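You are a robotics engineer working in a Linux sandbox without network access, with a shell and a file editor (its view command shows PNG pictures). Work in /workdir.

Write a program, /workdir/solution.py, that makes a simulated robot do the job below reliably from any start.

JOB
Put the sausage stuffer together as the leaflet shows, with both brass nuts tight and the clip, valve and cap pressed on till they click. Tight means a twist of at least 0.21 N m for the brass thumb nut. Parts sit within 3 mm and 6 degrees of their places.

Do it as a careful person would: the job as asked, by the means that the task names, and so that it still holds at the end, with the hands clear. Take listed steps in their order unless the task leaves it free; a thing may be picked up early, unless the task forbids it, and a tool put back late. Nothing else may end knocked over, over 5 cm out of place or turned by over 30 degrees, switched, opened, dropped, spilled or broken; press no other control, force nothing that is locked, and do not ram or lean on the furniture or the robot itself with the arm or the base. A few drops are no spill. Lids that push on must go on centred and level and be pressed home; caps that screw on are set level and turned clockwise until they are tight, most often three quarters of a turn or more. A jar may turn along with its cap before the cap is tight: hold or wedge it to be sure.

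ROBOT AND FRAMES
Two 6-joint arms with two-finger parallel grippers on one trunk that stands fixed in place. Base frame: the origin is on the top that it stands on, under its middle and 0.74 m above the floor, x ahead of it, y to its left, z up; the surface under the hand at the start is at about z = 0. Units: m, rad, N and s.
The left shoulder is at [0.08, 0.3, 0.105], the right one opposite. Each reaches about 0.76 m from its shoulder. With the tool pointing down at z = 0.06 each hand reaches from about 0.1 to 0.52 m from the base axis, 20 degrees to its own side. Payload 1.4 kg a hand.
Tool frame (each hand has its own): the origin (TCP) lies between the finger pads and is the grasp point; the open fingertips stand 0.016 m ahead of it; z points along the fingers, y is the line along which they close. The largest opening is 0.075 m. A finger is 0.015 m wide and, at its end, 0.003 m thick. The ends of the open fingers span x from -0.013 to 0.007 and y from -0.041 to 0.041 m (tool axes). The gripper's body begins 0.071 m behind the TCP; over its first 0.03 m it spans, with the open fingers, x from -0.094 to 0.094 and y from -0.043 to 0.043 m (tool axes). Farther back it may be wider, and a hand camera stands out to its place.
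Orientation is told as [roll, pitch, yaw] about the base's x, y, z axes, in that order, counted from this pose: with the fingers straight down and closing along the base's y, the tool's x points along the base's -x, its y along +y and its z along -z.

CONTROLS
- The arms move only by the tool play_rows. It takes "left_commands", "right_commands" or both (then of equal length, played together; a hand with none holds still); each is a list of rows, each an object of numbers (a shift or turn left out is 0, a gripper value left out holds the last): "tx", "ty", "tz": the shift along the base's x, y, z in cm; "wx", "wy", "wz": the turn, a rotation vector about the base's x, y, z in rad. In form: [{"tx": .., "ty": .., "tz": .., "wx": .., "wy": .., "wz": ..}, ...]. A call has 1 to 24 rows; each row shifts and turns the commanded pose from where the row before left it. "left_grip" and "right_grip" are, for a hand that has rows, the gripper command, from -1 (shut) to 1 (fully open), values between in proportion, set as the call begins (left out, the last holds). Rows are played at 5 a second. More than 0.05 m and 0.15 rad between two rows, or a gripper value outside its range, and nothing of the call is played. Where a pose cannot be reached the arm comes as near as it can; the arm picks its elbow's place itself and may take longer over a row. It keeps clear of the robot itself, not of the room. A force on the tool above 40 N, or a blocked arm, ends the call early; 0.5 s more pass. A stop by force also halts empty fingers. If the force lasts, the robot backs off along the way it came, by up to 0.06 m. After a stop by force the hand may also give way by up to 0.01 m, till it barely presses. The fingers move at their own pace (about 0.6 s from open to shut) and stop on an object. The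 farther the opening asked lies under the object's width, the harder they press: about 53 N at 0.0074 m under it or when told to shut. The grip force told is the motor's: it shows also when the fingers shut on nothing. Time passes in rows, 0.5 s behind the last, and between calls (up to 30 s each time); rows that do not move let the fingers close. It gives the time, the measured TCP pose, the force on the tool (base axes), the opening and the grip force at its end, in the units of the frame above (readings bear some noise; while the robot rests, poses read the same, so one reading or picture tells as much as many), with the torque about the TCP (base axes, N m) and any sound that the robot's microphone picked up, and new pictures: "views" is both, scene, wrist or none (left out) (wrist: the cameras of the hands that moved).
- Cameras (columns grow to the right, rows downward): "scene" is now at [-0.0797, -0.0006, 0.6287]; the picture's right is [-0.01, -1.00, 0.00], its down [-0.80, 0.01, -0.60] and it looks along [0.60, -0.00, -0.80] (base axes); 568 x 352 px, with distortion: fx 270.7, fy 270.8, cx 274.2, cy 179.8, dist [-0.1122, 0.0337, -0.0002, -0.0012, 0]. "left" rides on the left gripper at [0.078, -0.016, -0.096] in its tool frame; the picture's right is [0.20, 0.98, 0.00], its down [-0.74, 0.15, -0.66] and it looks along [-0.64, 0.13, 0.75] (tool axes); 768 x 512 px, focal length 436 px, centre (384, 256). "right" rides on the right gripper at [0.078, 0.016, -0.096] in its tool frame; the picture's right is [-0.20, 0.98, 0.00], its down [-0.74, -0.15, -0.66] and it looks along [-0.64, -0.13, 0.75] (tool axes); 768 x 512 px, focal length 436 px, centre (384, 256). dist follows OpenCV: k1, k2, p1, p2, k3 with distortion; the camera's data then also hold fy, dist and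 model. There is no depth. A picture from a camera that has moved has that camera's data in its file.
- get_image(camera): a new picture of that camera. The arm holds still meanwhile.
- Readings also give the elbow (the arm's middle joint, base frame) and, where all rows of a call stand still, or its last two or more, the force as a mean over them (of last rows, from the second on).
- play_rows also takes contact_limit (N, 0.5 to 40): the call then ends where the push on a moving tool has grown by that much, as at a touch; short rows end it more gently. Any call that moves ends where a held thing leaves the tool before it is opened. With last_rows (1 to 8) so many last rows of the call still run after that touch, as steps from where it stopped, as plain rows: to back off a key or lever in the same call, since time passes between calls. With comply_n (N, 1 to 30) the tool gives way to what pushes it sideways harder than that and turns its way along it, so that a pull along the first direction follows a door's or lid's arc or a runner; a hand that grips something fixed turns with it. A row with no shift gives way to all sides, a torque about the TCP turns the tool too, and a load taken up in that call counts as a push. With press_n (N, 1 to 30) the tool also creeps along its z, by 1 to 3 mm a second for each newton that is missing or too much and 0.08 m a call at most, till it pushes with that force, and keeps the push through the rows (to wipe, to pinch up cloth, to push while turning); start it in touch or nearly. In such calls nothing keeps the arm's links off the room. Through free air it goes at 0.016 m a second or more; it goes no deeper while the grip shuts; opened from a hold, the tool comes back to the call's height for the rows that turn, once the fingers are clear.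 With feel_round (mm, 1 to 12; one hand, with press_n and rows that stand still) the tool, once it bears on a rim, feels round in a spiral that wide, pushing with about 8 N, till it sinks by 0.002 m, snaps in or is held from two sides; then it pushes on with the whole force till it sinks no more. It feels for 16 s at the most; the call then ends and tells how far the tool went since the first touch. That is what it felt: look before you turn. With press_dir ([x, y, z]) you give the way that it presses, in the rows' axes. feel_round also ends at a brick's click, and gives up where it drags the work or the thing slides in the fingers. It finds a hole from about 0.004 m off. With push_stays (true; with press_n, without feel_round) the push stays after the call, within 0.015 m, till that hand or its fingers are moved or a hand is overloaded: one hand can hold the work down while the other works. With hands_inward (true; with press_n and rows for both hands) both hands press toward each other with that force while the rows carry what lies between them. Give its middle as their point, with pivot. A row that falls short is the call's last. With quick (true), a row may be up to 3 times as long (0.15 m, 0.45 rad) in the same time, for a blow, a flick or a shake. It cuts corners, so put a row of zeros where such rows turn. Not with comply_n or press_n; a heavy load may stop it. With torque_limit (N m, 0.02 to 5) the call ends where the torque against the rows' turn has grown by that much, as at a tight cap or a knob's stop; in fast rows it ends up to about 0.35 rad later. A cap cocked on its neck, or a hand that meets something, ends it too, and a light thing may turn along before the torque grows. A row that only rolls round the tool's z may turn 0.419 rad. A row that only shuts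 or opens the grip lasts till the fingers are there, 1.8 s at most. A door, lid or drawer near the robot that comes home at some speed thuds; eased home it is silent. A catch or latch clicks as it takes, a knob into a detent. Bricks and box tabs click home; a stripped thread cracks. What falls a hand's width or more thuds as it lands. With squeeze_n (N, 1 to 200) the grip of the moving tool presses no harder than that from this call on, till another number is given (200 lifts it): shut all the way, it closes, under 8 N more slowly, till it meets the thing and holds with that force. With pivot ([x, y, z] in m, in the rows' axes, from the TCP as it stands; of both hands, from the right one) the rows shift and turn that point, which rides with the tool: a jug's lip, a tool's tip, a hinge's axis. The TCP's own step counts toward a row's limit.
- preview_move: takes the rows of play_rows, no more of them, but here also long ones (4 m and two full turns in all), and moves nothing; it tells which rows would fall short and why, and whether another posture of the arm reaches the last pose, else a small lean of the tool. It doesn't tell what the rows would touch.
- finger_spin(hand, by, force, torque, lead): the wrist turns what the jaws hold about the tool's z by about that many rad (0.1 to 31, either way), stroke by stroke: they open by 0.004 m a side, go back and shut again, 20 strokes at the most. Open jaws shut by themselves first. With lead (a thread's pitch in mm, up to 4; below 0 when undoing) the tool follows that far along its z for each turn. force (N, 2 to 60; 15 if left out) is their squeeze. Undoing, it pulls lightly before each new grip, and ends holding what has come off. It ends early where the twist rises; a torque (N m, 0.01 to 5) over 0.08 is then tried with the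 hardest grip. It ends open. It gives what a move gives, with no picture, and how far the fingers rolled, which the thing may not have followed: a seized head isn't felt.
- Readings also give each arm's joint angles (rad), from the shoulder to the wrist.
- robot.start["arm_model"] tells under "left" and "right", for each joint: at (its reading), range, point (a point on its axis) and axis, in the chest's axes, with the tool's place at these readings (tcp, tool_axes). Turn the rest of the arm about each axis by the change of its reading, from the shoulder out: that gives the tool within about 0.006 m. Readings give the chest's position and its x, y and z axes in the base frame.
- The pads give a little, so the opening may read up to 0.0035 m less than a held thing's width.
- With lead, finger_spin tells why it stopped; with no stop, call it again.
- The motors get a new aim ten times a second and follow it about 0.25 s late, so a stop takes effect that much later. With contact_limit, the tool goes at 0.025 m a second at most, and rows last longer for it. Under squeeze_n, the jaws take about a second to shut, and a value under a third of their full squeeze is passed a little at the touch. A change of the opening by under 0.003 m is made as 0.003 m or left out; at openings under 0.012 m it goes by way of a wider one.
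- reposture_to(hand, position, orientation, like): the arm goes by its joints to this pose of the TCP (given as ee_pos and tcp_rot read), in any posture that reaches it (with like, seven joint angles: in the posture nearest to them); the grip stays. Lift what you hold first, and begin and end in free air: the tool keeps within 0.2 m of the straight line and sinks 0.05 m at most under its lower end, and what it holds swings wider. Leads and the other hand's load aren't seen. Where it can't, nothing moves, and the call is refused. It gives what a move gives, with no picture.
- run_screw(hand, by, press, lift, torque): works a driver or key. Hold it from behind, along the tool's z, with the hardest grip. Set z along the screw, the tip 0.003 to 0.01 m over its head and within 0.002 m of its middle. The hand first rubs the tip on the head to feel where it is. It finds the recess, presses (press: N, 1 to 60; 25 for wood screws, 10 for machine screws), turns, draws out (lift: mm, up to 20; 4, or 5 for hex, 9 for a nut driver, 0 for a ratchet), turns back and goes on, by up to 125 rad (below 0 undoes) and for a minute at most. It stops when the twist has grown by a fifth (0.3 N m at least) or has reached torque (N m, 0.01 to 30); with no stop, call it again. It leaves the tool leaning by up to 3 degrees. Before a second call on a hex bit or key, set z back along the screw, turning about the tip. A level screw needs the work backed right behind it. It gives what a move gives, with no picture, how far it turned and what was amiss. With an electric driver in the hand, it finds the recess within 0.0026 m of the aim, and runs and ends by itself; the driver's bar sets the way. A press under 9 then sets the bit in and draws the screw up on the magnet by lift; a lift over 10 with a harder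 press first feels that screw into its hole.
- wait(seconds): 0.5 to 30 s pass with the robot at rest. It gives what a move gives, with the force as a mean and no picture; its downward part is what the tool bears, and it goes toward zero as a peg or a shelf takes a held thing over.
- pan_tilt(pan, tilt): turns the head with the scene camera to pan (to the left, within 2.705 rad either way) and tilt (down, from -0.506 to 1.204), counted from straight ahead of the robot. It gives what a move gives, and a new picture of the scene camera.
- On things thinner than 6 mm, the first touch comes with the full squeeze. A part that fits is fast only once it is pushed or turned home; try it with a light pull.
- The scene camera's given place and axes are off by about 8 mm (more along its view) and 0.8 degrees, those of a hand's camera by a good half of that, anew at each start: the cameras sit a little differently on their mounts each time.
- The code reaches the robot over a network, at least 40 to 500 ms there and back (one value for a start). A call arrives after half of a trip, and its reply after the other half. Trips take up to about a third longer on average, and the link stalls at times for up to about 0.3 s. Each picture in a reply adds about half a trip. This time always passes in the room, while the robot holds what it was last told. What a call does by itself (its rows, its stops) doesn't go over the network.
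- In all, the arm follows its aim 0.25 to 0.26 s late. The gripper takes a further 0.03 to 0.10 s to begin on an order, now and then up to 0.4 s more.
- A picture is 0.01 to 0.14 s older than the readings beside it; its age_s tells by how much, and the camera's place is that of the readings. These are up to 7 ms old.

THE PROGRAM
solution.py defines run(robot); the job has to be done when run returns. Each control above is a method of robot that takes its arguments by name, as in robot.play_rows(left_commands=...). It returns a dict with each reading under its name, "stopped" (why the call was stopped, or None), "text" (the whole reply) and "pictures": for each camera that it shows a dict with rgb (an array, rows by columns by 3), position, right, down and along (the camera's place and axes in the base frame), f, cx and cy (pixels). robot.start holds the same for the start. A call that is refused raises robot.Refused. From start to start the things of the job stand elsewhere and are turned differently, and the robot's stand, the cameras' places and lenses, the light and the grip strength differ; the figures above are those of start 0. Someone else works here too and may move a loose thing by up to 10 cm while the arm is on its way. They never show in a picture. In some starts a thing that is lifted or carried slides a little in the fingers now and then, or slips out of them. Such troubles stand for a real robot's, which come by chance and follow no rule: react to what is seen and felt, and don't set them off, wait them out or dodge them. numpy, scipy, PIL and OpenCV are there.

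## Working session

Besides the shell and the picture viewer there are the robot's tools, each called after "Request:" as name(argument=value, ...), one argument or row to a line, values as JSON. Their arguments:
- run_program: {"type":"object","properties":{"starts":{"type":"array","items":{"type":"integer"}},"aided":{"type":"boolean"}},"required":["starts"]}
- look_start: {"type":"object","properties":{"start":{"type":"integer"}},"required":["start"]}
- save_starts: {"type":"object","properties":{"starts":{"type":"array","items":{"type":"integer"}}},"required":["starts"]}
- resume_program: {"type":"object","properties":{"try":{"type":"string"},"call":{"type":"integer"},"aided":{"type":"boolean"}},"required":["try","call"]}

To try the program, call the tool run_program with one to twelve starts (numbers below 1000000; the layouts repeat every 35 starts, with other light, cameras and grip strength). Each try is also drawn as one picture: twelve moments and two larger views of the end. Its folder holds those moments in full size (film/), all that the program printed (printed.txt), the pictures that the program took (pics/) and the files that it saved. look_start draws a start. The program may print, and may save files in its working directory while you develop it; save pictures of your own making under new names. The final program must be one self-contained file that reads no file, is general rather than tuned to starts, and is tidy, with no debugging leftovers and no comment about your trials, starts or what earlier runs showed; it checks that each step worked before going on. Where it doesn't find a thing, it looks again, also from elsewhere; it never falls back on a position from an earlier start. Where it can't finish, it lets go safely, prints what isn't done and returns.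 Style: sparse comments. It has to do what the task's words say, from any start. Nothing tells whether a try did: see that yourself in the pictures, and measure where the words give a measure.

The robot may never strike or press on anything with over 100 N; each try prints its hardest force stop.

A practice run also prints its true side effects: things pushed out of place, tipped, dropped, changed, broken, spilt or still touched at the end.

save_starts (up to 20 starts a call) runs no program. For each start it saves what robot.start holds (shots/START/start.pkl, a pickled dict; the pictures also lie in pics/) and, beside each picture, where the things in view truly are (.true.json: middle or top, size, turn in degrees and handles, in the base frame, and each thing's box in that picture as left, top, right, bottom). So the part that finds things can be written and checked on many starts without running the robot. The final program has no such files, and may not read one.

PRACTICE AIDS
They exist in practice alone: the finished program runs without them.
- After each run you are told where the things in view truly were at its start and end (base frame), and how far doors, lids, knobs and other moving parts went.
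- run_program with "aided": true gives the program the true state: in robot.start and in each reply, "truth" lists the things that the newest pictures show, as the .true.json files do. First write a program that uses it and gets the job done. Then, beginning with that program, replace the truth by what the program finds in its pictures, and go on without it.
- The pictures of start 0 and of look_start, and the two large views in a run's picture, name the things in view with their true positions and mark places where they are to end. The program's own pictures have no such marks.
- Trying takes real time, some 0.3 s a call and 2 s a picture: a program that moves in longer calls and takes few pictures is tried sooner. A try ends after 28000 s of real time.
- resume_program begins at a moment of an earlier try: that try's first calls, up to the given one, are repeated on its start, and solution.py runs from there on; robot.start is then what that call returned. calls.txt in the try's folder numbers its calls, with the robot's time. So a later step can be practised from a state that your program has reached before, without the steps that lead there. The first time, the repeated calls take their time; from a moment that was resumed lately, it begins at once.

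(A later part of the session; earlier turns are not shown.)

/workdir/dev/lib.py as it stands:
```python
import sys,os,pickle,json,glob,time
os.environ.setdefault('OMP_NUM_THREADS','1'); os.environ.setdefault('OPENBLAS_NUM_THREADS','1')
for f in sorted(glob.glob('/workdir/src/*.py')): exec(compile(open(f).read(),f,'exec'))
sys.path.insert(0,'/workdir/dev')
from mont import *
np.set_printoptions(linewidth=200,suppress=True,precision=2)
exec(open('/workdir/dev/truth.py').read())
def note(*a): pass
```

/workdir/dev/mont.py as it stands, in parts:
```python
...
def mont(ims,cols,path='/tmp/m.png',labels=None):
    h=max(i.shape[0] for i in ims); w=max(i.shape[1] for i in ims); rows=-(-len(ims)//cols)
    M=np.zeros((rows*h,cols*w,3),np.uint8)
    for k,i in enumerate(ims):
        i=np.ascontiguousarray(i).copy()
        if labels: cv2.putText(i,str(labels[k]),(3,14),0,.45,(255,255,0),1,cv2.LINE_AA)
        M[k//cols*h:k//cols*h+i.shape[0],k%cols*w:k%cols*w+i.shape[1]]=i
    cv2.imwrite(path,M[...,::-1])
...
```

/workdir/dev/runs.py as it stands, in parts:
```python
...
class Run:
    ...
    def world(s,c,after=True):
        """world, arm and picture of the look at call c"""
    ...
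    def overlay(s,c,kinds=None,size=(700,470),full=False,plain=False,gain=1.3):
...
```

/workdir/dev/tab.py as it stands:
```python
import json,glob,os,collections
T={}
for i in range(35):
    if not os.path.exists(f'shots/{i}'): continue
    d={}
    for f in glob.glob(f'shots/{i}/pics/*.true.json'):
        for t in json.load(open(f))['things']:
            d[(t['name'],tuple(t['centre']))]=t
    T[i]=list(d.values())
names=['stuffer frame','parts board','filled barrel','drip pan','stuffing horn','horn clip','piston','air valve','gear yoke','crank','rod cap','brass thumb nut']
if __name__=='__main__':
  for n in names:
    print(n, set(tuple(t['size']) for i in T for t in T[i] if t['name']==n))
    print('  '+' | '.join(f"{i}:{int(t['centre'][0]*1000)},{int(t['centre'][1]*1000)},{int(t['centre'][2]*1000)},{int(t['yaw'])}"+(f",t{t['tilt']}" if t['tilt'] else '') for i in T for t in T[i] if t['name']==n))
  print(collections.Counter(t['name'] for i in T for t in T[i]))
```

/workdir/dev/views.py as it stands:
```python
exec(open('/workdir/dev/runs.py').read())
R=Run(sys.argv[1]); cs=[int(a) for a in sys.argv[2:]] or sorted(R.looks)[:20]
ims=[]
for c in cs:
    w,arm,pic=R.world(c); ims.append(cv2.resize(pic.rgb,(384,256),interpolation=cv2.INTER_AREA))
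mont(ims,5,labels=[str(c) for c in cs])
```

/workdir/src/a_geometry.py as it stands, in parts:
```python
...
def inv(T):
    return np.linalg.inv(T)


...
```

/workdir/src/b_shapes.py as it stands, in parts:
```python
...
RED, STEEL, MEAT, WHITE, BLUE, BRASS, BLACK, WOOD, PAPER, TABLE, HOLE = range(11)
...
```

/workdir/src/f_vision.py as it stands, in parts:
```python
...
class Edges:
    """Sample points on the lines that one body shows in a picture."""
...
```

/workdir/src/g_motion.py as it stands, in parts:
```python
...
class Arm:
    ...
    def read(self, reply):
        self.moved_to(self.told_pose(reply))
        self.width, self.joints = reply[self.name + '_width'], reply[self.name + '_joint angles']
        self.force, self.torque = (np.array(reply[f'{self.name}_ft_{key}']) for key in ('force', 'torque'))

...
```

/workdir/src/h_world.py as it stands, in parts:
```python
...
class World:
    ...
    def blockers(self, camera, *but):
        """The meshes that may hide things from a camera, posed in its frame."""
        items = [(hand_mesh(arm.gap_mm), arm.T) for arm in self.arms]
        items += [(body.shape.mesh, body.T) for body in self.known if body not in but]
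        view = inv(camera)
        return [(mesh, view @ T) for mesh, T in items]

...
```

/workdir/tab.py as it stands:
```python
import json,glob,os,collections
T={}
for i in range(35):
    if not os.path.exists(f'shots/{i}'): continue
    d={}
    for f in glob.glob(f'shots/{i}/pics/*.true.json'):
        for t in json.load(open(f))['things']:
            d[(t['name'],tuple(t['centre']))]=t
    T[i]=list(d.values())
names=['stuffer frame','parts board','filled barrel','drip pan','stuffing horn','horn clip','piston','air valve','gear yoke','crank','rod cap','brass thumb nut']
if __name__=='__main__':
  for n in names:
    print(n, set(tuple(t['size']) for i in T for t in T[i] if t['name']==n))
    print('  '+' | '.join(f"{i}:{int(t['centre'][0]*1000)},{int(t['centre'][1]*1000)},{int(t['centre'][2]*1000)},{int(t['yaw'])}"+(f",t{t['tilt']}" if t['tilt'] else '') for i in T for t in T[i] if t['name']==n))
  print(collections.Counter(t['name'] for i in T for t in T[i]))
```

Request:
run_program(
  starts=[1,2,3,19,20,21,26,33],
  aided=true,
)

```text
start 1: the program ran to its end; ended at 629 s after 227 calls; force stops 0; side effects: none; picture: runs/028_start1/film.png
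truly, at the start (base frame, m): stuffer frame middle [0.414, 0.062, 0.086], turned -85.0 degrees; drip pan middle [0.587, 0.326, 0.007], turned 42.0 degrees; filled barrel middle [0.466, 0.231, 0.048], turned -95.0 degrees; stuffing horn middle [0.263, 0.274, 0.012], turned -125.0 degrees; piston middle [0.164, 0.119, 0.018], turned -39.0 degrees; gear yoke middle [0.196, -0.159, 0.023], turned 34.0 degrees; toothed rod middle [0.438, -0.12, 0.075], turned -90.0 degrees; crank middle [0.281, -0.315, 0.01], turned -68.0 degrees; horn clip middle [0.433, 0.352, 0.009], turned -28.0 degrees; air valve middle [0.351, -0.122, 0.007], turned 109.0 degrees; brass thumb nut middle [0.544, -0.247, 0.009], turned 35.0 degrees; brass thumb nut middle [0.389, -0.255, 0.012], turned 126.0 degrees; rod cap middle [0.357, -0.329, 0.011], turned 79.0 degrees; parts board middle [0.438, -0.225, 0.017], turned -90.0 degrees; drying arm middle [0.398, -0.497, 0.019], turned -90.0 degrees; drying arm middle [0.438, -0.497, 0.019], turned -90.0 degrees
truly, at the end (base frame, m): stuffer frame middle [0.414, 0.062, 0.086], turned -85.0 degrees; drip pan middle [0.587, 0.326, 0.007], turned 42.0 degrees; filled barrel middle [0.466, 0.231, 0.048], turned -95.0 degrees; stuffing horn middle [0.263, 0.274, 0.012], turned -125.0 degrees; piston middle [0.164, 0.119, 0.018], turned -39.0 degrees; gear yoke middle [0.196, -0.159, 0.023], turned 34.0 degrees; toothed rod middle [0.438, -0.12, 0.075], turned -90.0 degrees; crank middle [0.281, -0.315, 0.01], turned -68.0 degrees; horn clip middle [0.433, 0.352, 0.009], turned -28.0 degrees; brass thumb nut middle [0.544, -0.247, 0.009], turned 35.0 degrees; brass thumb nut middle [0.389, -0.255, 0.012], turned 126.0 degrees; rod cap middle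 [0.357, -0.329, 0.011], turned 79.0 degrees; parts board middle [0.438, -0.225, 0.017], turned -90.0 degrees; drying arm middle [0.358, -0.497, 0.019], turned -90.0 degrees; drying arm middle [0.318, -0.497, 0.019], turned -90.0 degrees; drying arm middle [0.398, -0.497, 0.019], turned -90.0 degrees
survey 629s 47 views nut:9mm/15deg/r0
calls 227 robot 629s real 831s cpu 183s MB 290

start 2: the program ran to its end; ended at 567 s after 177 calls; force stops 0; side effects: none; picture: runs/028_start2/film.png
truly, at the start (base frame, m): stuffer frame middle [0.373, 0.139, 0.086], turned -90.0 degrees; drip pan middle [0.193, 0.186, 0.007], turned 72.0 degrees; filled barrel middle [0.35, 0.322, 0.048], turned -86.0 degrees; stuffing horn middle [0.183, 0.357, 0.012], turned -106.0 degrees; piston middle [0.435, 0.456, 0.018], turned 3.0 degrees; gear yoke middle [0.235, -0.037, 0.023], turned -166.0 degrees; toothed rod middle [0.438, -0.02, 0.075], turned -90.0 degrees; crank middle [0.335, -0.241, 0.01], turned -12.0 degrees; horn clip middle [0.148, 0.466, 0.009], turned -54.0 degrees; air valve middle [0.512, -0.229, 0.007], turned -81.0 degrees; brass thumb nut middle [0.377, -0.022, 0.009], turned -69.0 degrees; brass thumb nut middle [0.345, -0.138, 0.009], turned -150.0 degrees; rod cap middle [0.639, -0.167, 0.011], turned 132.0 degrees; drying arm middle [0.398, -0.397, 0.019], turned -90.0 degrees; drying arm middle [0.438, -0.397, 0.019], turned -90.0 degrees; drying arm middle [0.358, -0.397, 0.019], turned -90.0 degrees
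truly, at the end (base frame, m): stuffer frame middle [0.373, 0.139, 0.086], turned -90.0 degrees; drip pan middle [0.193, 0.186, 0.007], turned 72.0 degrees; filled barrel middle [0.35, 0.322, 0.048], turned -86.0 degrees; stuffing horn middle [0.183, 0.357, 0.012], turned -106.0 degrees; piston middle [0.435, 0.456, 0.018], turned 3.0 degrees; gear yoke middle [0.235, -0.037, 0.023], turned -166.0 degrees; toothed rod middle [0.438, -0.02, 0.075], turned -90.0 degrees; crank middle [0.335, -0.241, 0.01], turned -12.0 degrees; air valve middle [0.512, -0.229, 0.007], turned -81.0 degrees; brass thumb nut middle [0.377, -0.022, 0.009], turned -69.0 degrees; brass thumb nut middle [0.345, -0.138, 0.009], turned -150.0 degrees; rod cap middle [0.639, -0.167, 0.011], turned 132.0 degrees; parts board middle [0.438, -0.125, 0.017], turned -90.0 degrees; drying arm middle [0.478, -0.397, 0.019], turned -90.0 degrees; drying arm middle [0.438, -0.397, 0.019], turned -90.0 degrees; leaflet middle [0.629, 0.158, 0.133], turned -95.0 degrees
survey 566s 37 views board:NONE valve:3mm/0deg/r0
calls 177 robot 566s real 820s cpu 202s MB 290

start 3: the program ran to its end; ended at 491 s after 160 calls; force stops 0; side effects: none; picture: runs/028_start3/film.png
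truly, at the start (base frame, m): stuffer frame middle [0.411, 0.058, 0.086], turned -92.0 degrees; drip pan middle [0.311, 0.224, 0.007], turned -118.0 degrees; filled barrel middle [0.43, 0.242, 0.048], turned -123.0 degrees; stuffing horn middle [0.27, 0.318, 0.012], turned -111.0 degrees; piston middle [0.29, 0.42, 0.018], turned -160.0 degrees; gear yoke middle [0.147, 0.025, 0.023], turned -68.0 degrees; toothed rod middle [0.432, -0.118, 0.075], turned -92.0 degrees; crank middle [0.323, -0.106, 0.01], turned -104.0 degrees; horn clip middle [0.131, 0.183, 0.009], turned 159.0 degrees; air valve middle [0.419, -0.38, 0.007], turned 142.0 degrees; brass thumb nut middle [0.231, -0.152, 0.009], turned 43.0 degrees; brass thumb nut middle [0.433, -0.227, 0.019], turned 25.0 degrees; rod cap middle [0.503, -0.238, 0.011], turned -83.0 degrees; parts board middle [0.428, -0.223, 0.017], turned -92.0 degrees; drying arm middle [0.398, -0.497, 0.019], turned -90.0 degrees; drying arm middle [0.438, -0.497, 0.019], turned -90.0 degrees
truly, at the end (base frame, m): stuffer frame middle [0.411, 0.058, 0.086], turned -92.0 degrees; drip pan middle [0.311, 0.224, 0.007], turned -118.0 degrees; filled barrel middle [0.43, 0.242, 0.048], turned -123.0 degrees; stuffing horn middle [0.27, 0.318, 0.012], turned -111.0 degrees; piston middle [0.29, 0.42, 0.018], turned -160.0 degrees; gear yoke middle [0.147, 0.025, 0.023], turned -68.0 degrees; toothed rod middle [0.432, -0.118, 0.075], turned -92.0 degrees; crank middle [0.323, -0.106, 0.01], turned -104.0 degrees; horn clip middle [0.131, 0.183, 0.009], turned 159.0 degrees; air valve middle [0.419, -0.38, 0.007], turned 142.0 degrees; brass thumb nut middle [0.231, -0.152, 0.009], turned 43.0 degrees; brass thumb nut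 middle [0.433, -0.227, 0.019], turned 25.0 degrees; rod cap middle [0.503, -0.238, 0.011], turned -83.0 degrees; broccoli rabe bundle middle [0.393, 0.555, 0.026], turned 50.0 degrees; drying arm middle [0.278, -0.497, 0.019], turned -90.0 degrees; leaflet middle [0.643, -0.044, 0.133], turned -87.0 degrees
survey 491s 34 views board:NONE
calls 160 robot 491s real 734s cpu 175s MB 290

start 19: the program ran to its end; ended at 291 s after 91 calls; force stops 0; side effects: none; picture: runs/028_start19/film.png
truly, at the start (base frame, m): stuffer frame middle [0.365, 0.038, 0.086], turned -93.0 degrees; drip pan middle [0.286, 0.243, 0.007], turned -13.0 degrees; filled barrel middle [0.445, 0.239, 0.048], turned 177.0 degrees; stuffing horn middle [0.283, 0.367, 0.012], turned -108.0 degrees; piston middle [0.416, 0.399, 0.018], turned 113.0 degrees; gear yoke middle [0.265, -0.147, 0.023], turned 3.0 degrees; toothed rod middle [0.413, -0.11, 0.075], turned -87.0 degrees; crank middle [0.244, -0.285, 0.01], turned -7.0 degrees; air valve middle [0.212, -0.032, 0.007], turned 58.0 degrees; brass thumb nut middle [0.574, -0.156, 0.009], turned -31.0 degrees; brass thumb nut middle [0.4, -0.268, 0.019], turned -32.0 degrees; rod cap middle [0.338, -0.347, 0.011], turned 116.0 degrees; parts board middle [0.419, -0.215, 0.017], turned -87.0 degrees; drying arm middle [0.398, -0.497, 0.019], turned -90.0 degrees; drying arm middle [0.438, -0.497, 0.019], turned -90.0 degrees; drying arm middle [0.358, -0.497, 0.019], turned -90.0 degrees
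truly, at the end (base frame, m): stuffer frame middle [0.365, 0.038, 0.086], turned -93.0 degrees; drip pan middle [0.286, 0.243, 0.007], turned -13.0 degrees; filled barrel middle [0.445, 0.239, 0.048], turned 177.0 degrees; stuffing horn middle [0.283, 0.367, 0.012], turned -108.0 degrees; piston middle [0.416, 0.399, 0.018], turned 113.0 degrees; gear yoke middle [0.265, -0.147, 0.023], turned 3.0 degrees; toothed rod middle [0.413, -0.11, 0.075], turned -87.0 degrees; crank middle [0.244, -0.285, 0.01], turned -7.0 degrees; air valve middle [0.212, -0.032, 0.007], turned 58.0 degrees; brass thumb nut middle [0.574, -0.156, 0.009], turned -31.0 degrees; brass thumb nut middle [0.4, -0.268, 0.019], turned -32.0 degrees; rod cap middle [0.338, -0.347, 0.011], turned 116.0 degrees; leaflet middle [0.616, 0.102, 0.133], turned -87.0 degrees; broccoli rabe bundle middle [0.393, 0.555, 0.026], turned 50.0 degrees; drying arm middle [0.318, -0.497, 0.019], turned -90.0 degrees; drying arm middle [0.278, -0.497, 0.019], turned -90.0 degrees
survey 291s 21 views
calls 91 robot 291s real 507s cpu 124s MB 290

start 20: the program ran to its end; ended at 616 s after 189 calls; force stops 0; side effects: none; picture: runs/028_start20/film.png
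truly, at the start (base frame, m): stuffer frame middle [0.359, 0.041, 0.086], turned -90.0 degrees; drip pan middle [0.179, 0.371, 0.007], turned -172.0 degrees; filled barrel middle [0.418, 0.229, 0.048], turned -166.0 degrees; stuffing horn middle [0.168, 0.232, 0.012], turned -127.0 degrees; piston middle [0.461, 0.389, 0.018], turned -101.0 degrees; gear yoke middle [0.246, -0.187, 0.023], turned 3.0 degrees; toothed rod middle [0.455, -0.104, 0.075], turned -93.0 degrees; crank middle [0.223, -0.329, 0.01], turned -74.0 degrees; horn clip middle [0.192, 0.101, 0.009], turned 104.0 degrees; air valve middle [0.518, -0.393, 0.007], turned -59.0 degrees; brass thumb nut middle [0.503, -0.083, 0.013], turned 103.0 degrees; brass thumb nut middle [0.378, -0.344, 0.009], turned 32.0 degrees; rod cap middle [0.265, -0.102, 0.011], turned -163.0 degrees; parts board middle [0.45, -0.209, 0.017], turned -93.0 degrees; drying arm middle [0.398, -0.497, 0.019], turned -90.0 degrees; drying arm middle [0.438, -0.497, 0.019], turned -90.0 degrees
truly, at the end (base frame, m): stuffer frame middle [0.359, 0.041, 0.086], turned -90.0 degrees; drip pan middle [0.179, 0.371, 0.007], turned -172.0 degrees; filled barrel middle [0.418, 0.229, 0.048], turned -166.0 degrees; stuffing horn middle [0.168, 0.232, 0.012], turned -127.0 degrees; piston middle [0.461, 0.389, 0.018], turned -101.0 degrees; gear yoke middle [0.246, -0.187, 0.023], turned 3.0 degrees; toothed rod middle [0.455, -0.104, 0.075], turned -93.0 degrees; crank middle [0.223, -0.329, 0.01], turned -74.0 degrees; horn clip middle [0.192, 0.101, 0.009], turned 104.0 degrees; air valve middle [0.518, -0.393, 0.007], turned -59.0 degrees; brass thumb nut middle [0.503, -0.083, 0.013], turned 103.0 degrees; brass thumb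 nut middle [0.378, -0.344, 0.009], turned 32.0 degrees; rod cap middle [0.265, -0.102, 0.011], turned -163.0 degrees; parts board middle [0.45, -0.209, 0.017], turned -93.0 degrees; leaflet middle [0.635, 0.065, 0.133], turned -90.0 degrees; broccoli rabe bundle middle [0.323, 0.555, 0.026], turned -20.0 degrees
survey 615s 41 views barrel:NONE nut:NONE valve:6mm/2deg/r0
calls 189 robot 615s real 913s cpu 242s MB 291

start 21: the program ran to its end; ended at 508 s after 146 calls; force stops 0; side effects: none; picture: runs/028_start21/film.png
truly, at the start (base frame, m): stuffer frame middle [0.39, -0.039, 0.086], turned -93.0 degrees; drip pan middle [0.189, 0.052, 0.007], turned -9.0 degrees; filled barrel middle [0.442, 0.129, 0.048], turned 115.0 degrees; stuffing horn middle [0.274, 0.183, 0.012], turned -57.0 degrees; piston middle [0.186, 0.294, 0.018], turned 118.0 degrees; gear yoke middle [0.258, -0.312, 0.023], turned 30.0 degrees; toothed rod middle [0.414, -0.258, 0.075], turned -85.0 degrees; crank middle [0.234, -0.453, 0.01], turned 167.0 degrees; horn clip middle [0.458, 0.238, 0.009], turned -46.0 degrees; air valve middle [0.482, -0.16, 0.007], turned 172.0 degrees; brass thumb nut middle [0.321, -0.185, 0.009], turned -178.0 degrees; brass thumb nut middle [0.66, -0.35, 0.009], turned -107.0 degrees; rod cap middle [0.205, -0.177, 0.011], turned 107.0 degrees; parts board middle [0.424, -0.362, 0.017], turned -85.0 degrees; broccoli rabe bundle middle [0.393, 0.455, 0.026], turned 50.0 degrees; broccoli rabe bundle middle [0.323, 0.455, 0.026], turned -20.0 degrees
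truly, at the end (base frame, m): stuffer frame middle [0.39, -0.039, 0.086], turned -93.0 degrees; drip pan middle [0.189, 0.052, 0.007], turned -9.0 degrees; filled barrel middle [0.442, 0.129, 0.048], turned 115.0 degrees; stuffing horn middle [0.274, 0.183, 0.012], turned -57.0 degrees; piston middle [0.186, 0.294, 0.018], turned 118.0 degrees; gear yoke middle [0.258, -0.312, 0.023], turned 30.0 degrees; toothed rod middle [0.414, -0.258, 0.075], turned -85.0 degrees; crank middle [0.234, -0.453, 0.01], turned 167.0 degrees; air valve middle [0.482, -0.16, 0.007], turned 172.0 degrees; brass thumb nut middle [0.321, -0.185, 0.009], turned -178.0 degrees; brass thumb nut middle [0.66, -0.35, 0.009], turned -107.0 degrees; rod cap middle [0.205, -0.177, 0.011], turned 107.0 degrees; broccoli rabe bundle middle [0.253, 0.455, 0.026], turned -90.0 degrees; broccoli rabe bundle middle [0.323, 0.455, 0.026], turned -20.0 degrees; green pot lid middle [0.153, 0.515, 0.008], turned -90.0 degrees; broccoli rabe bundle middle [0.393, 0.455, 0.026], turned 50.0 degrees
survey 507s 31 views
calls 146 robot 507s real 816s cpu 216s MB 293

start 26: the program ran to its end; ended at 388 s after 123 calls; force stops 0; side effects: none; picture: runs/028_start26/film.png
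truly, at the start (base frame, m): stuffer frame middle [0.345, 0.244, 0.086], turned -87.0 degrees; drip pan middle [0.283, 0.596, 0.007], turned 105.0 degrees; filled barrel middle [0.431, 0.406, 0.048], turned -88.0 degrees; stuffing horn middle [0.212, 0.483, 0.012], turned -114.0 degrees; piston middle [0.471, 0.599, 0.018], turned -173.0 degrees; gear yoke middle [0.189, 0.048, 0.023], turned -15.0 degrees; toothed rod middle [0.414, 0.064, 0.075], turned -99.0 degrees; crank middle [0.132, -0.094, 0.01], turned 37.0 degrees; air valve middle [0.52, 0.265, 0.007], turned 42.0 degrees; brass thumb nut middle [0.529, -0.036, 0.009], turned -11.0 degrees; brass thumb nut middle [0.362, 0.062, 0.014], turned -96.0 degrees; rod cap middle [0.398, -0.129, 0.021], turned 51.0 degrees; drying arm middle [0.398, -0.297, 0.019], turned -90.0 degrees; drying arm middle [0.438, -0.297, 0.019], turned -90.0 degrees; drying arm middle [0.358, -0.297, 0.019], turned -90.0 degrees; dowel rest middle [0.378, -0.297, 0.009], turned -90.0 degrees
truly, at the end (base frame, m): stuffer frame middle [0.345, 0.244, 0.086], turned -87.0 degrees; drip pan middle [0.283, 0.596, 0.007], turned 105.0 degrees; filled barrel middle [0.403, 0.495, 0.048], turned -67.0 degrees; stuffing horn middle [0.212, 0.483, 0.012], turned -114.0 degrees; piston middle [0.471, 0.599, 0.018], turned -173.0 degrees; gear yoke middle [0.189, 0.048, 0.023], turned -15.0 degrees; toothed rod middle [0.414, 0.064, 0.075], turned -99.0 degrees; crank middle [0.132, -0.094, 0.01], turned 37.0 degrees; horn clip middle [0.516, 0.441, 0.009], turned 90.0 degrees; air valve middle [0.52, 0.265, 0.007], turned 42.0 degrees; brass thumb nut middle [0.529, -0.036, 0.009], turned -11.0 degrees; brass thumb nut middle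 [0.362, 0.062, 0.014], turned -96.0 degrees; rod cap middle [0.398, -0.129, 0.021], turned 51.0 degrees; orange screw cap middle [0.153, 0.735, 0.008], turned -90.0 degrees; broccoli rabe bundle middle [0.323, 0.755, 0.026], turned -20.0 degrees; green pot lid middle [0.153, 0.815, 0.008], turned -90.0 degrees
survey 388s 29 views cap:9mm/179deg/r0
calls 123 robot 388s real 661s cpu 172s MB 290

start 33: the program ran to its end; ended at 567 s after 180 calls; force stops 0; side effects: none; picture: runs/028_start33/film.png
truly, at the start (base frame, m): stuffer frame middle [0.387, 0.032, 0.086], turned -89.0 degrees; drip pan middle [0.188, 0.333, 0.007], turned 122.0 degrees; filled barrel middle [0.184, 0.163, 0.048], turned 6.0 degrees; stuffing horn middle [0.3, 0.301, 0.012], turned -84.0 degrees; piston middle [0.418, 0.297, 0.018], turned -13.0 degrees; gear yoke middle [0.168, -0.155, 0.023], turned -160.0 degrees; toothed rod middle [0.438, -0.12, 0.075], turned -90.0 degrees; crank middle [0.305, -0.309, 0.01], turned 161.0 degrees; horn clip middle [0.593, 0.396, 0.009], turned 98.0 degrees; air valve middle [0.386, -0.295, 0.007], turned -42.0 degrees; brass thumb nut middle [0.593, -0.169, 0.009], turned -52.0 degrees; brass thumb nut middle [0.315, -0.206, 0.009], turned 50.0 degrees; rod cap middle [0.499, -0.174, 0.011], turned 144.0 degrees; parts board middle [0.438, -0.225, 0.017], turned -90.0 degrees; drying arm middle [0.398, -0.497, 0.019], turned -90.0 degrees; drying arm middle [0.438, -0.497, 0.019], turned -90.0 degrees
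truly, at the end (base frame, m): stuffer frame middle [0.387, 0.032, 0.086], turned -89.0 degrees; drip pan middle [0.188, 0.333, 0.007], turned 122.0 degrees; filled barrel middle [0.184, 0.163, 0.048], turned 6.0 degrees; stuffing horn middle [0.3, 0.301, 0.012], turned -84.0 degrees; piston middle [0.418, 0.297, 0.018], turned -13.0 degrees; gear yoke middle [0.168, -0.155, 0.023], turned -160.0 degrees; toothed rod middle [0.438, -0.12, 0.075], turned -90.0 degrees; crank middle [0.305, -0.309, 0.01], turned 161.0 degrees; air valve middle [0.386, -0.295, 0.007], turned -42.0 degrees; brass thumb nut middle [0.593, -0.169, 0.009], turned -52.0 degrees; brass thumb nut middle [0.315, -0.206, 0.009], turned 50.0 degrees; rod cap middle [0.499, -0.174, 0.011], turned 144.0 degrees; leaflet middle [0.632, 0.089, 0.133], turned -91.0 degrees; drying arm middle [0.278, -0.497, 0.019], turned -90.0 degrees; drying arm middle [0.318, -0.497, 0.019], turned -90.0 degrees; drying arm middle [0.358, -0.497, 0.019], turned -90.0 degrees
survey 566s 40 views
calls 180 robot 566s real 794s cpu 176s MB 290
```

```bash
cd /workdir; for s in 1 20 33; do echo == $s; grep "FOUND\|LOST\|TROUBLE\|search\|inspect" runs/028_start$s/log.txt | sed 's/ sup / /; s/ col.*//; s/\[[^]]*\]//' | awk '{$2=""; printf "%s;", $0}' | sed 's/search/S/g; s/inspect/I/g; s/FOUND/+/g; s/ left/L/g; s/ right/R/g; s/  */ /g'; echo; done; grep "cand barrel" runs/028_start20/log.txt | cut -c1-120 | head -20
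```

```text
== 1
#0 + frame 0.51;#0 + leaflet 0.62;#0 + board 0.54;#0 + yoke 0.69;#9 + horn 0.83;#15 + rod 0.61;#17 SR;#18 + nut 0.57;#20 SR;#26 SL;#27 + pan 0.73;#32 SR;#38 SL;#41 SL;#42 + barrel 0.61;#42 + piston 0.81;#47 SR;#48 + valve 0.61;#53 SL;#54 + clip 0.75;#57 I pistonL;#60 SL;#61 LOST pan;#63 I barrelL;#70 I valveR;#76 SL;#77 + pan 0.63;#79 I panL;#84 I nutR;#90 SL;#94 SL;#99 SR;#100 + cap 0.84;#105 SL;#111 I capR;#112 + crank 0.65;#114 I crankR;#119 SL;#124 SR;#130 SL;#136 SR;#140 SR;#145 SL;#149 SL;#156 SR;#157 + nut 0.45;#160 I nutR;#161 LOST nut;#163 SR;#166 SR;#169 SR;#172 SR;#175 SR;#180 SL;#184 SL;#190 SR;#195 SL;#200 SR;#205 SL;#211 SR;#217 SL;#218 LOST board;#223 SR;#224 + board 0.73;#224 + nut 0.55;#226 I nutR;
== 20
#0 + frame 0.52;#0 + leaflet 0.70;#0 + board 0.56;#0 + yoke 0.63;#16 + clip 0.67;#18 SR;#19 + nut 0.71;#21 SR;#22 + crank 0.64;#22 + cap 0.85;#27 SL;#28 + piston 0.83;#32 SR;#33 + valve 0.56;#38 SR;#41 SR;#47 SL;#50 SL;#54 I pistonL;#60 SL;#64 I cap None;#64 I valve None;#67 SR;#71 I valve None;#71 I valve None;#73 SR;#76 I cap None;#76 I cap None;#79 SR;#80 + horn 0.71;#86 I hornL;#90 SL;#91 + pan 0.70;#94 SL;#97 I panL;#100 SL;#101 LOST board;#107 SR;#108 + board 0.76;#108 + rod 0.74;#108 + nut 0.51;#111 I rodR;#114 I nutR;#115 LOST nut;#117 SR;#121 SR;#122 + nut 0.48;#125 I nutR;#126 LOST nut;#128 SR;#131 SR;#134 SR;#137 SR;#142 SL;#147 SR;#152 SL;#155 SL;#159 SL;#163 SL;#168 SR;#172 SR;#177 SL;#181 SL;#188 SR;
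== 33
#0 + frame 0.54;#0 + leaflet 0.70;#0 + board 0.57;#0 + yoke 0.69;#16 + cap 0.89;#18 SR;#19 + crank 0.68;#19 + rod 0.69;#19 + nut 0.67;#19 + valve 0.71;#21 SR;#27 SL;#28 + piston 0.87;#28 + clip 0.77;#32 SR;#37 SL;#38 + horn 0.87;#42 SR;#43 + nut 0.67;#45 SR;#51 SL;#52 + pan 0.75;#55 I hornL;#56 LOST clip;#58 SL;#59 + clip 0.80;#62 I pistonL;#65 I pistonL;#70 SR;#73 I valveR;#76 I nutR;#82 SL;#89 SR;#92 SR;#97 SL;#100 SL;#103 SL;#107 SL;#112 SR;#116 SR;#121 SL;#124 SL;#129 SR;#132 SR;#138 SL;#141 SL;#144 SL;#151 SR;#158 SL;#164 SR;#167 SR;#172 SL;#176 SL;#177 + barrel 0.64;#179 I barrelL;
#0 0s       cand barrel sup 0.28 col 0.41 len 446 sur 1.0 shown 0.85 apart 1.00 [ 534.09 -105.21   47.65]
#0 0s       cand barrel sup 0.28 col 0.48 len 348 sur 0.5 shown 0.80 apart 1.00 [546.78  -1.52  47.87]
#0 0s       cand barrel sup 0.22 col 0.56 len 229 sur 0.3 shown 0.63 apart 1.00 [567.21  64.28  48.27]
#0 0s       cand barrel sup 0.32 col 0.73 len 168 sur 1.3 shown 0.36 apart 1.00 [575.81  13.59  46.99]
#5 20s       cand barrel sup 0.33 col 0.49 len 229 sur 0.4 shown 0.49 apart 0.94 [564.13 -67.41  47.59]
#5 20s       cand barrel sup 0.26 col 0.49 len 289 sur 0.8 shown 0.79 apart 0.99 [551.57  -8.76  47.41]
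#5 20s       cand barrel sup 0.22 col 0.55 len 309 sur 1.1 shown 0.65 apart 1.00 [560.39  57.48  47.92]
#9 32s       cand barrel sup 0.24 col 0.59 len 610 sur 0.4 shown 0.54 apart 1.00 [574.08 -53.13  47.68]
#9 32s       cand barrel sup 0.28 col 0.21 len 309 sur 0.4 shown 0.25 apart 1.00 [502.04 118.31  47.56]
#9 32s       cand barrel sup 0.33 col 0.64 len 395 sur 0.6 shown 0.38 apart 1.00 [581.69 -54.35  47.79]
#16 54s       cand barrel sup 0.24 col 0.78 len 338 sur 0.5 shown 0.40 apart 1.00 [582.7   20.2   47.64]
#16 54s       cand barrel sup 0.21 col 0.44 len 658 sur 0.2 shown 0.76 apart 1.00 [543.59  53.27  47.97]
#16 54s       cand barrel sup 0.18 col 0.40 len 785 sur 1.7 shown 0.81 apart 1.00 [530.2   73.29  47.59]
#19 71s       cand barrel sup 0.33 col 0.46 len 984 sur 1.5 shown 0.91 apart 1.00 [535.21 -68.49  46.63]
#19 71s       cand barrel sup 0.30 col 0.77 len 345 sur 0.8 shown 0.27 apart 1.00 [598.76  41.61  47.15]
#19 71s       cand barrel sup 0.26 col 0.46 len 375 sur 0.1 shown 0.24 apart 1.00 [476.65  25.81  47.44]
#28 110s       cand barrel sup 0.26 col 0.24 len 1072 sur 2.4 shown 0.72 apart 0.80 [479.26 194.76  48.03]
#28 110s       cand barrel sup 0.25 col 0.56 len 653 sur 7.3 shown 0.58 apart 0.69 [548.84 163.27  41.97]
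#28 110s       cand barrel sup 0.18 col 0.28 len 990 sur 0.2 shown 0.97 apart 0.66 [496.13 248.83  47.32]
#28 110s       cand barrel sup 0.24 col 0.26 len 858 sur 1.8 shown 0.67 apart 0.68 [484.17 191.48  48.16]
```

```bash
cd /workdir; python3 dev/views.py 28.20
```

```text
(no output)
```

View /tmp/m.png

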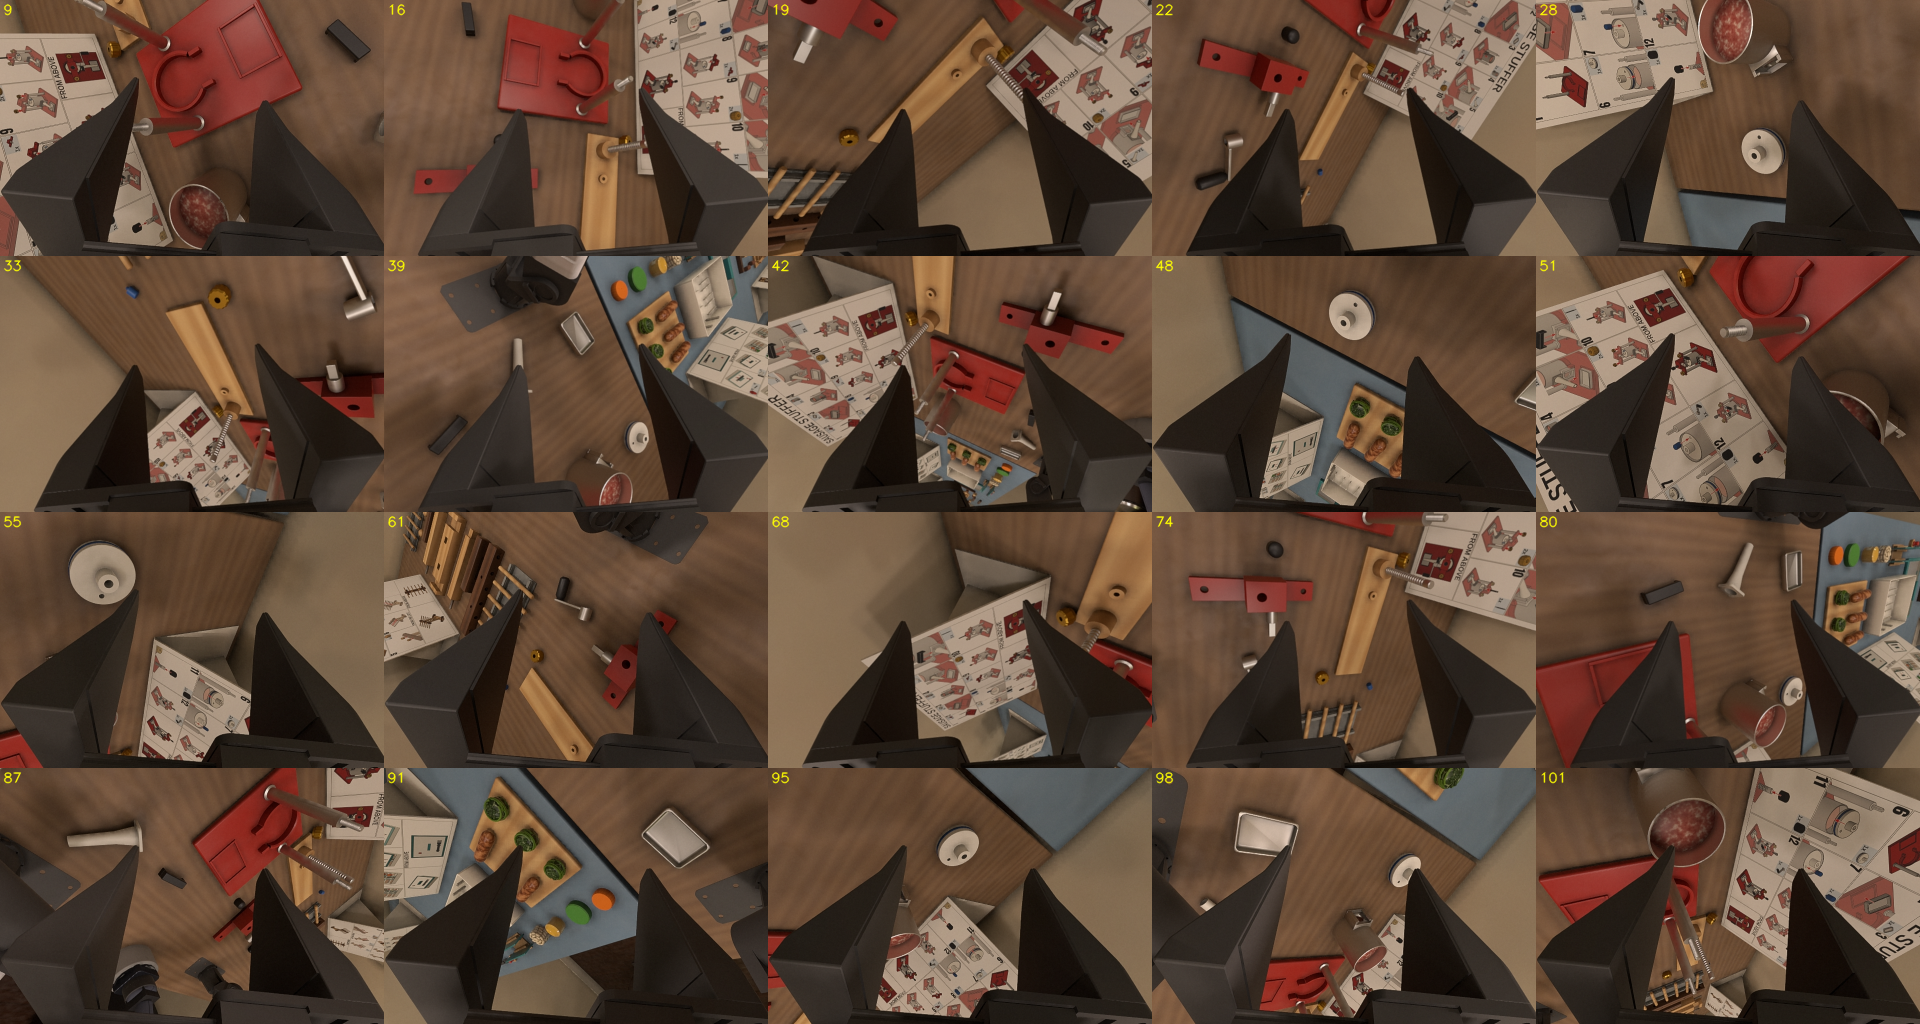

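```bash
cd /workdir; grep "board" runs/028_start20/log.txt | cut -c1-120 | head -14; echo; grep " cap" runs/028_start26/log.txt | grep -v "sup 0.[0-5].*shown" | cut -c1-120 | head; grep -h "LOST" -B3 runs/028_start{2,3}/log.txt | grep board | cut -c1-120;  python3 - <<'E'
exec(open('/workdir/dev/runs.py').read())
import tab
print([(i,t['tilt']) for i in tab.T for t in tab.T[i] if 'nut' in t['name'] and t.get('tilt')])
R=Run('28.20'); ims=[]
for c in (9,28,80,101):
    w,arm,pic=R.world(c); m=pic.materials
    ims.append(cv2.resize(pic.rgb,(384,256),interpolation=cv2.INTER_AREA)); ims.append((np.stack([m[RED],m[MEAT],m[TABLE]*.5],-1)*255).astype(np.uint8))
R=Run('28.26')
for c in sorted(R.looks):
    w,arm,pic=R.world(c)
    if w['cap'].known and len(ims)<12:
        px=Edges(pic,w['cap'].shape.mesh,inv(arm.camera.T)@w['cap'].T,w.blockers(arm.camera.T,w['cap'])).pixels
        if len(px)>20: ims.append(R.overlay(c,['cap'],(384,256)))
mont(ims,4)
E
```

```text
#0 0s       cand board sup 0.56 col 0.74 len 577 sur 1.2 shown 0.99 apart 0.91 [ 447.33 -212.57   13.76]
#0 0s       cand board sup 0.32 col 0.48 len 660 sur 0.8 shown 0.85 apart 0.50 [260.35 675.6   18.75]
#0 0s       cand board sup 0.26 col 0.40 len 685 sur 0.6 shown 1.00 apart 0.45 [361.2  689.73  16.87]
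#0 0s       cand board sup 0.26 col 0.34 len 351 sur 0.1 shown 0.39 apart 0.34 [184.08 711.99  17.28]
#0 0s FOUND board [ 446.31 -212.91   16.98] sup 0.56 col 0.74 len 577 sur 1.2 1
#33 132s       MISSED board sup 0.37 col 0.83 len 902 sur 5.0  
#87 300s       MISSED board sup 0.39 col 0.65 len 419 sur 1.1  
#101 345s LOST board
#108 368s       cand board sup 0.76 col 0.73 len 864 sur 2.4 shown 0.73 apart 0.85 [ 452.98 -208.48   15.83]
#108 368s FOUND board [ 453.01 -209.14   16.94] sup 0.76 col 0.73 len 864 sur 2.4 0
#189 615s found board [ 454.2  -207.79   16.51] 4.39 0.96 0 True

#17 54s       cand cap sup 0.88 col 0.77 len 34 sur 0.1 shown 0.23 apart 0.85 [165.01 -86.48  11.08]
#55 185s       cand cap sup 0.62 col 0.37 len 107 sur 0.6 shown 0.60 apart 0.50 [ 375.84 -257.98   11.04]
#55 185s       cand cap sup 0.88 col 0.50 len 115 sur 0.3 shown 0.92 apart 1.00 [ 388.78 -129.4    17.75]
#55 185s FOUND cap [ 388.92 -129.29   17.55] sup 0.88 col 0.50 len 115 sur 0.3 1
#58 207s inspect cap right
#59 207s       MISSED cap sup 0.31 col 0.48 len 216 sur 2.5  
#59 207s rivals cap switched [-76] 0
#59 207s       saw cap sup 0.71 col 0.45 len 266 sur 0.1  [0.5 -0.6 0.6 | 0.6 0.5 0.0]
#62 213s       MISSED cap sup 0.00 col 0.00 len 0 sur 0.0  
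#112 359s       MISSED cap sup 0.41 col 0.31 len 150 sur 1.1  
#83 287s LOST board
#167 540s LOST board
#160 491s LOST board
[(1, 15), (20, 30), (26, 90), (31, 90)]
```

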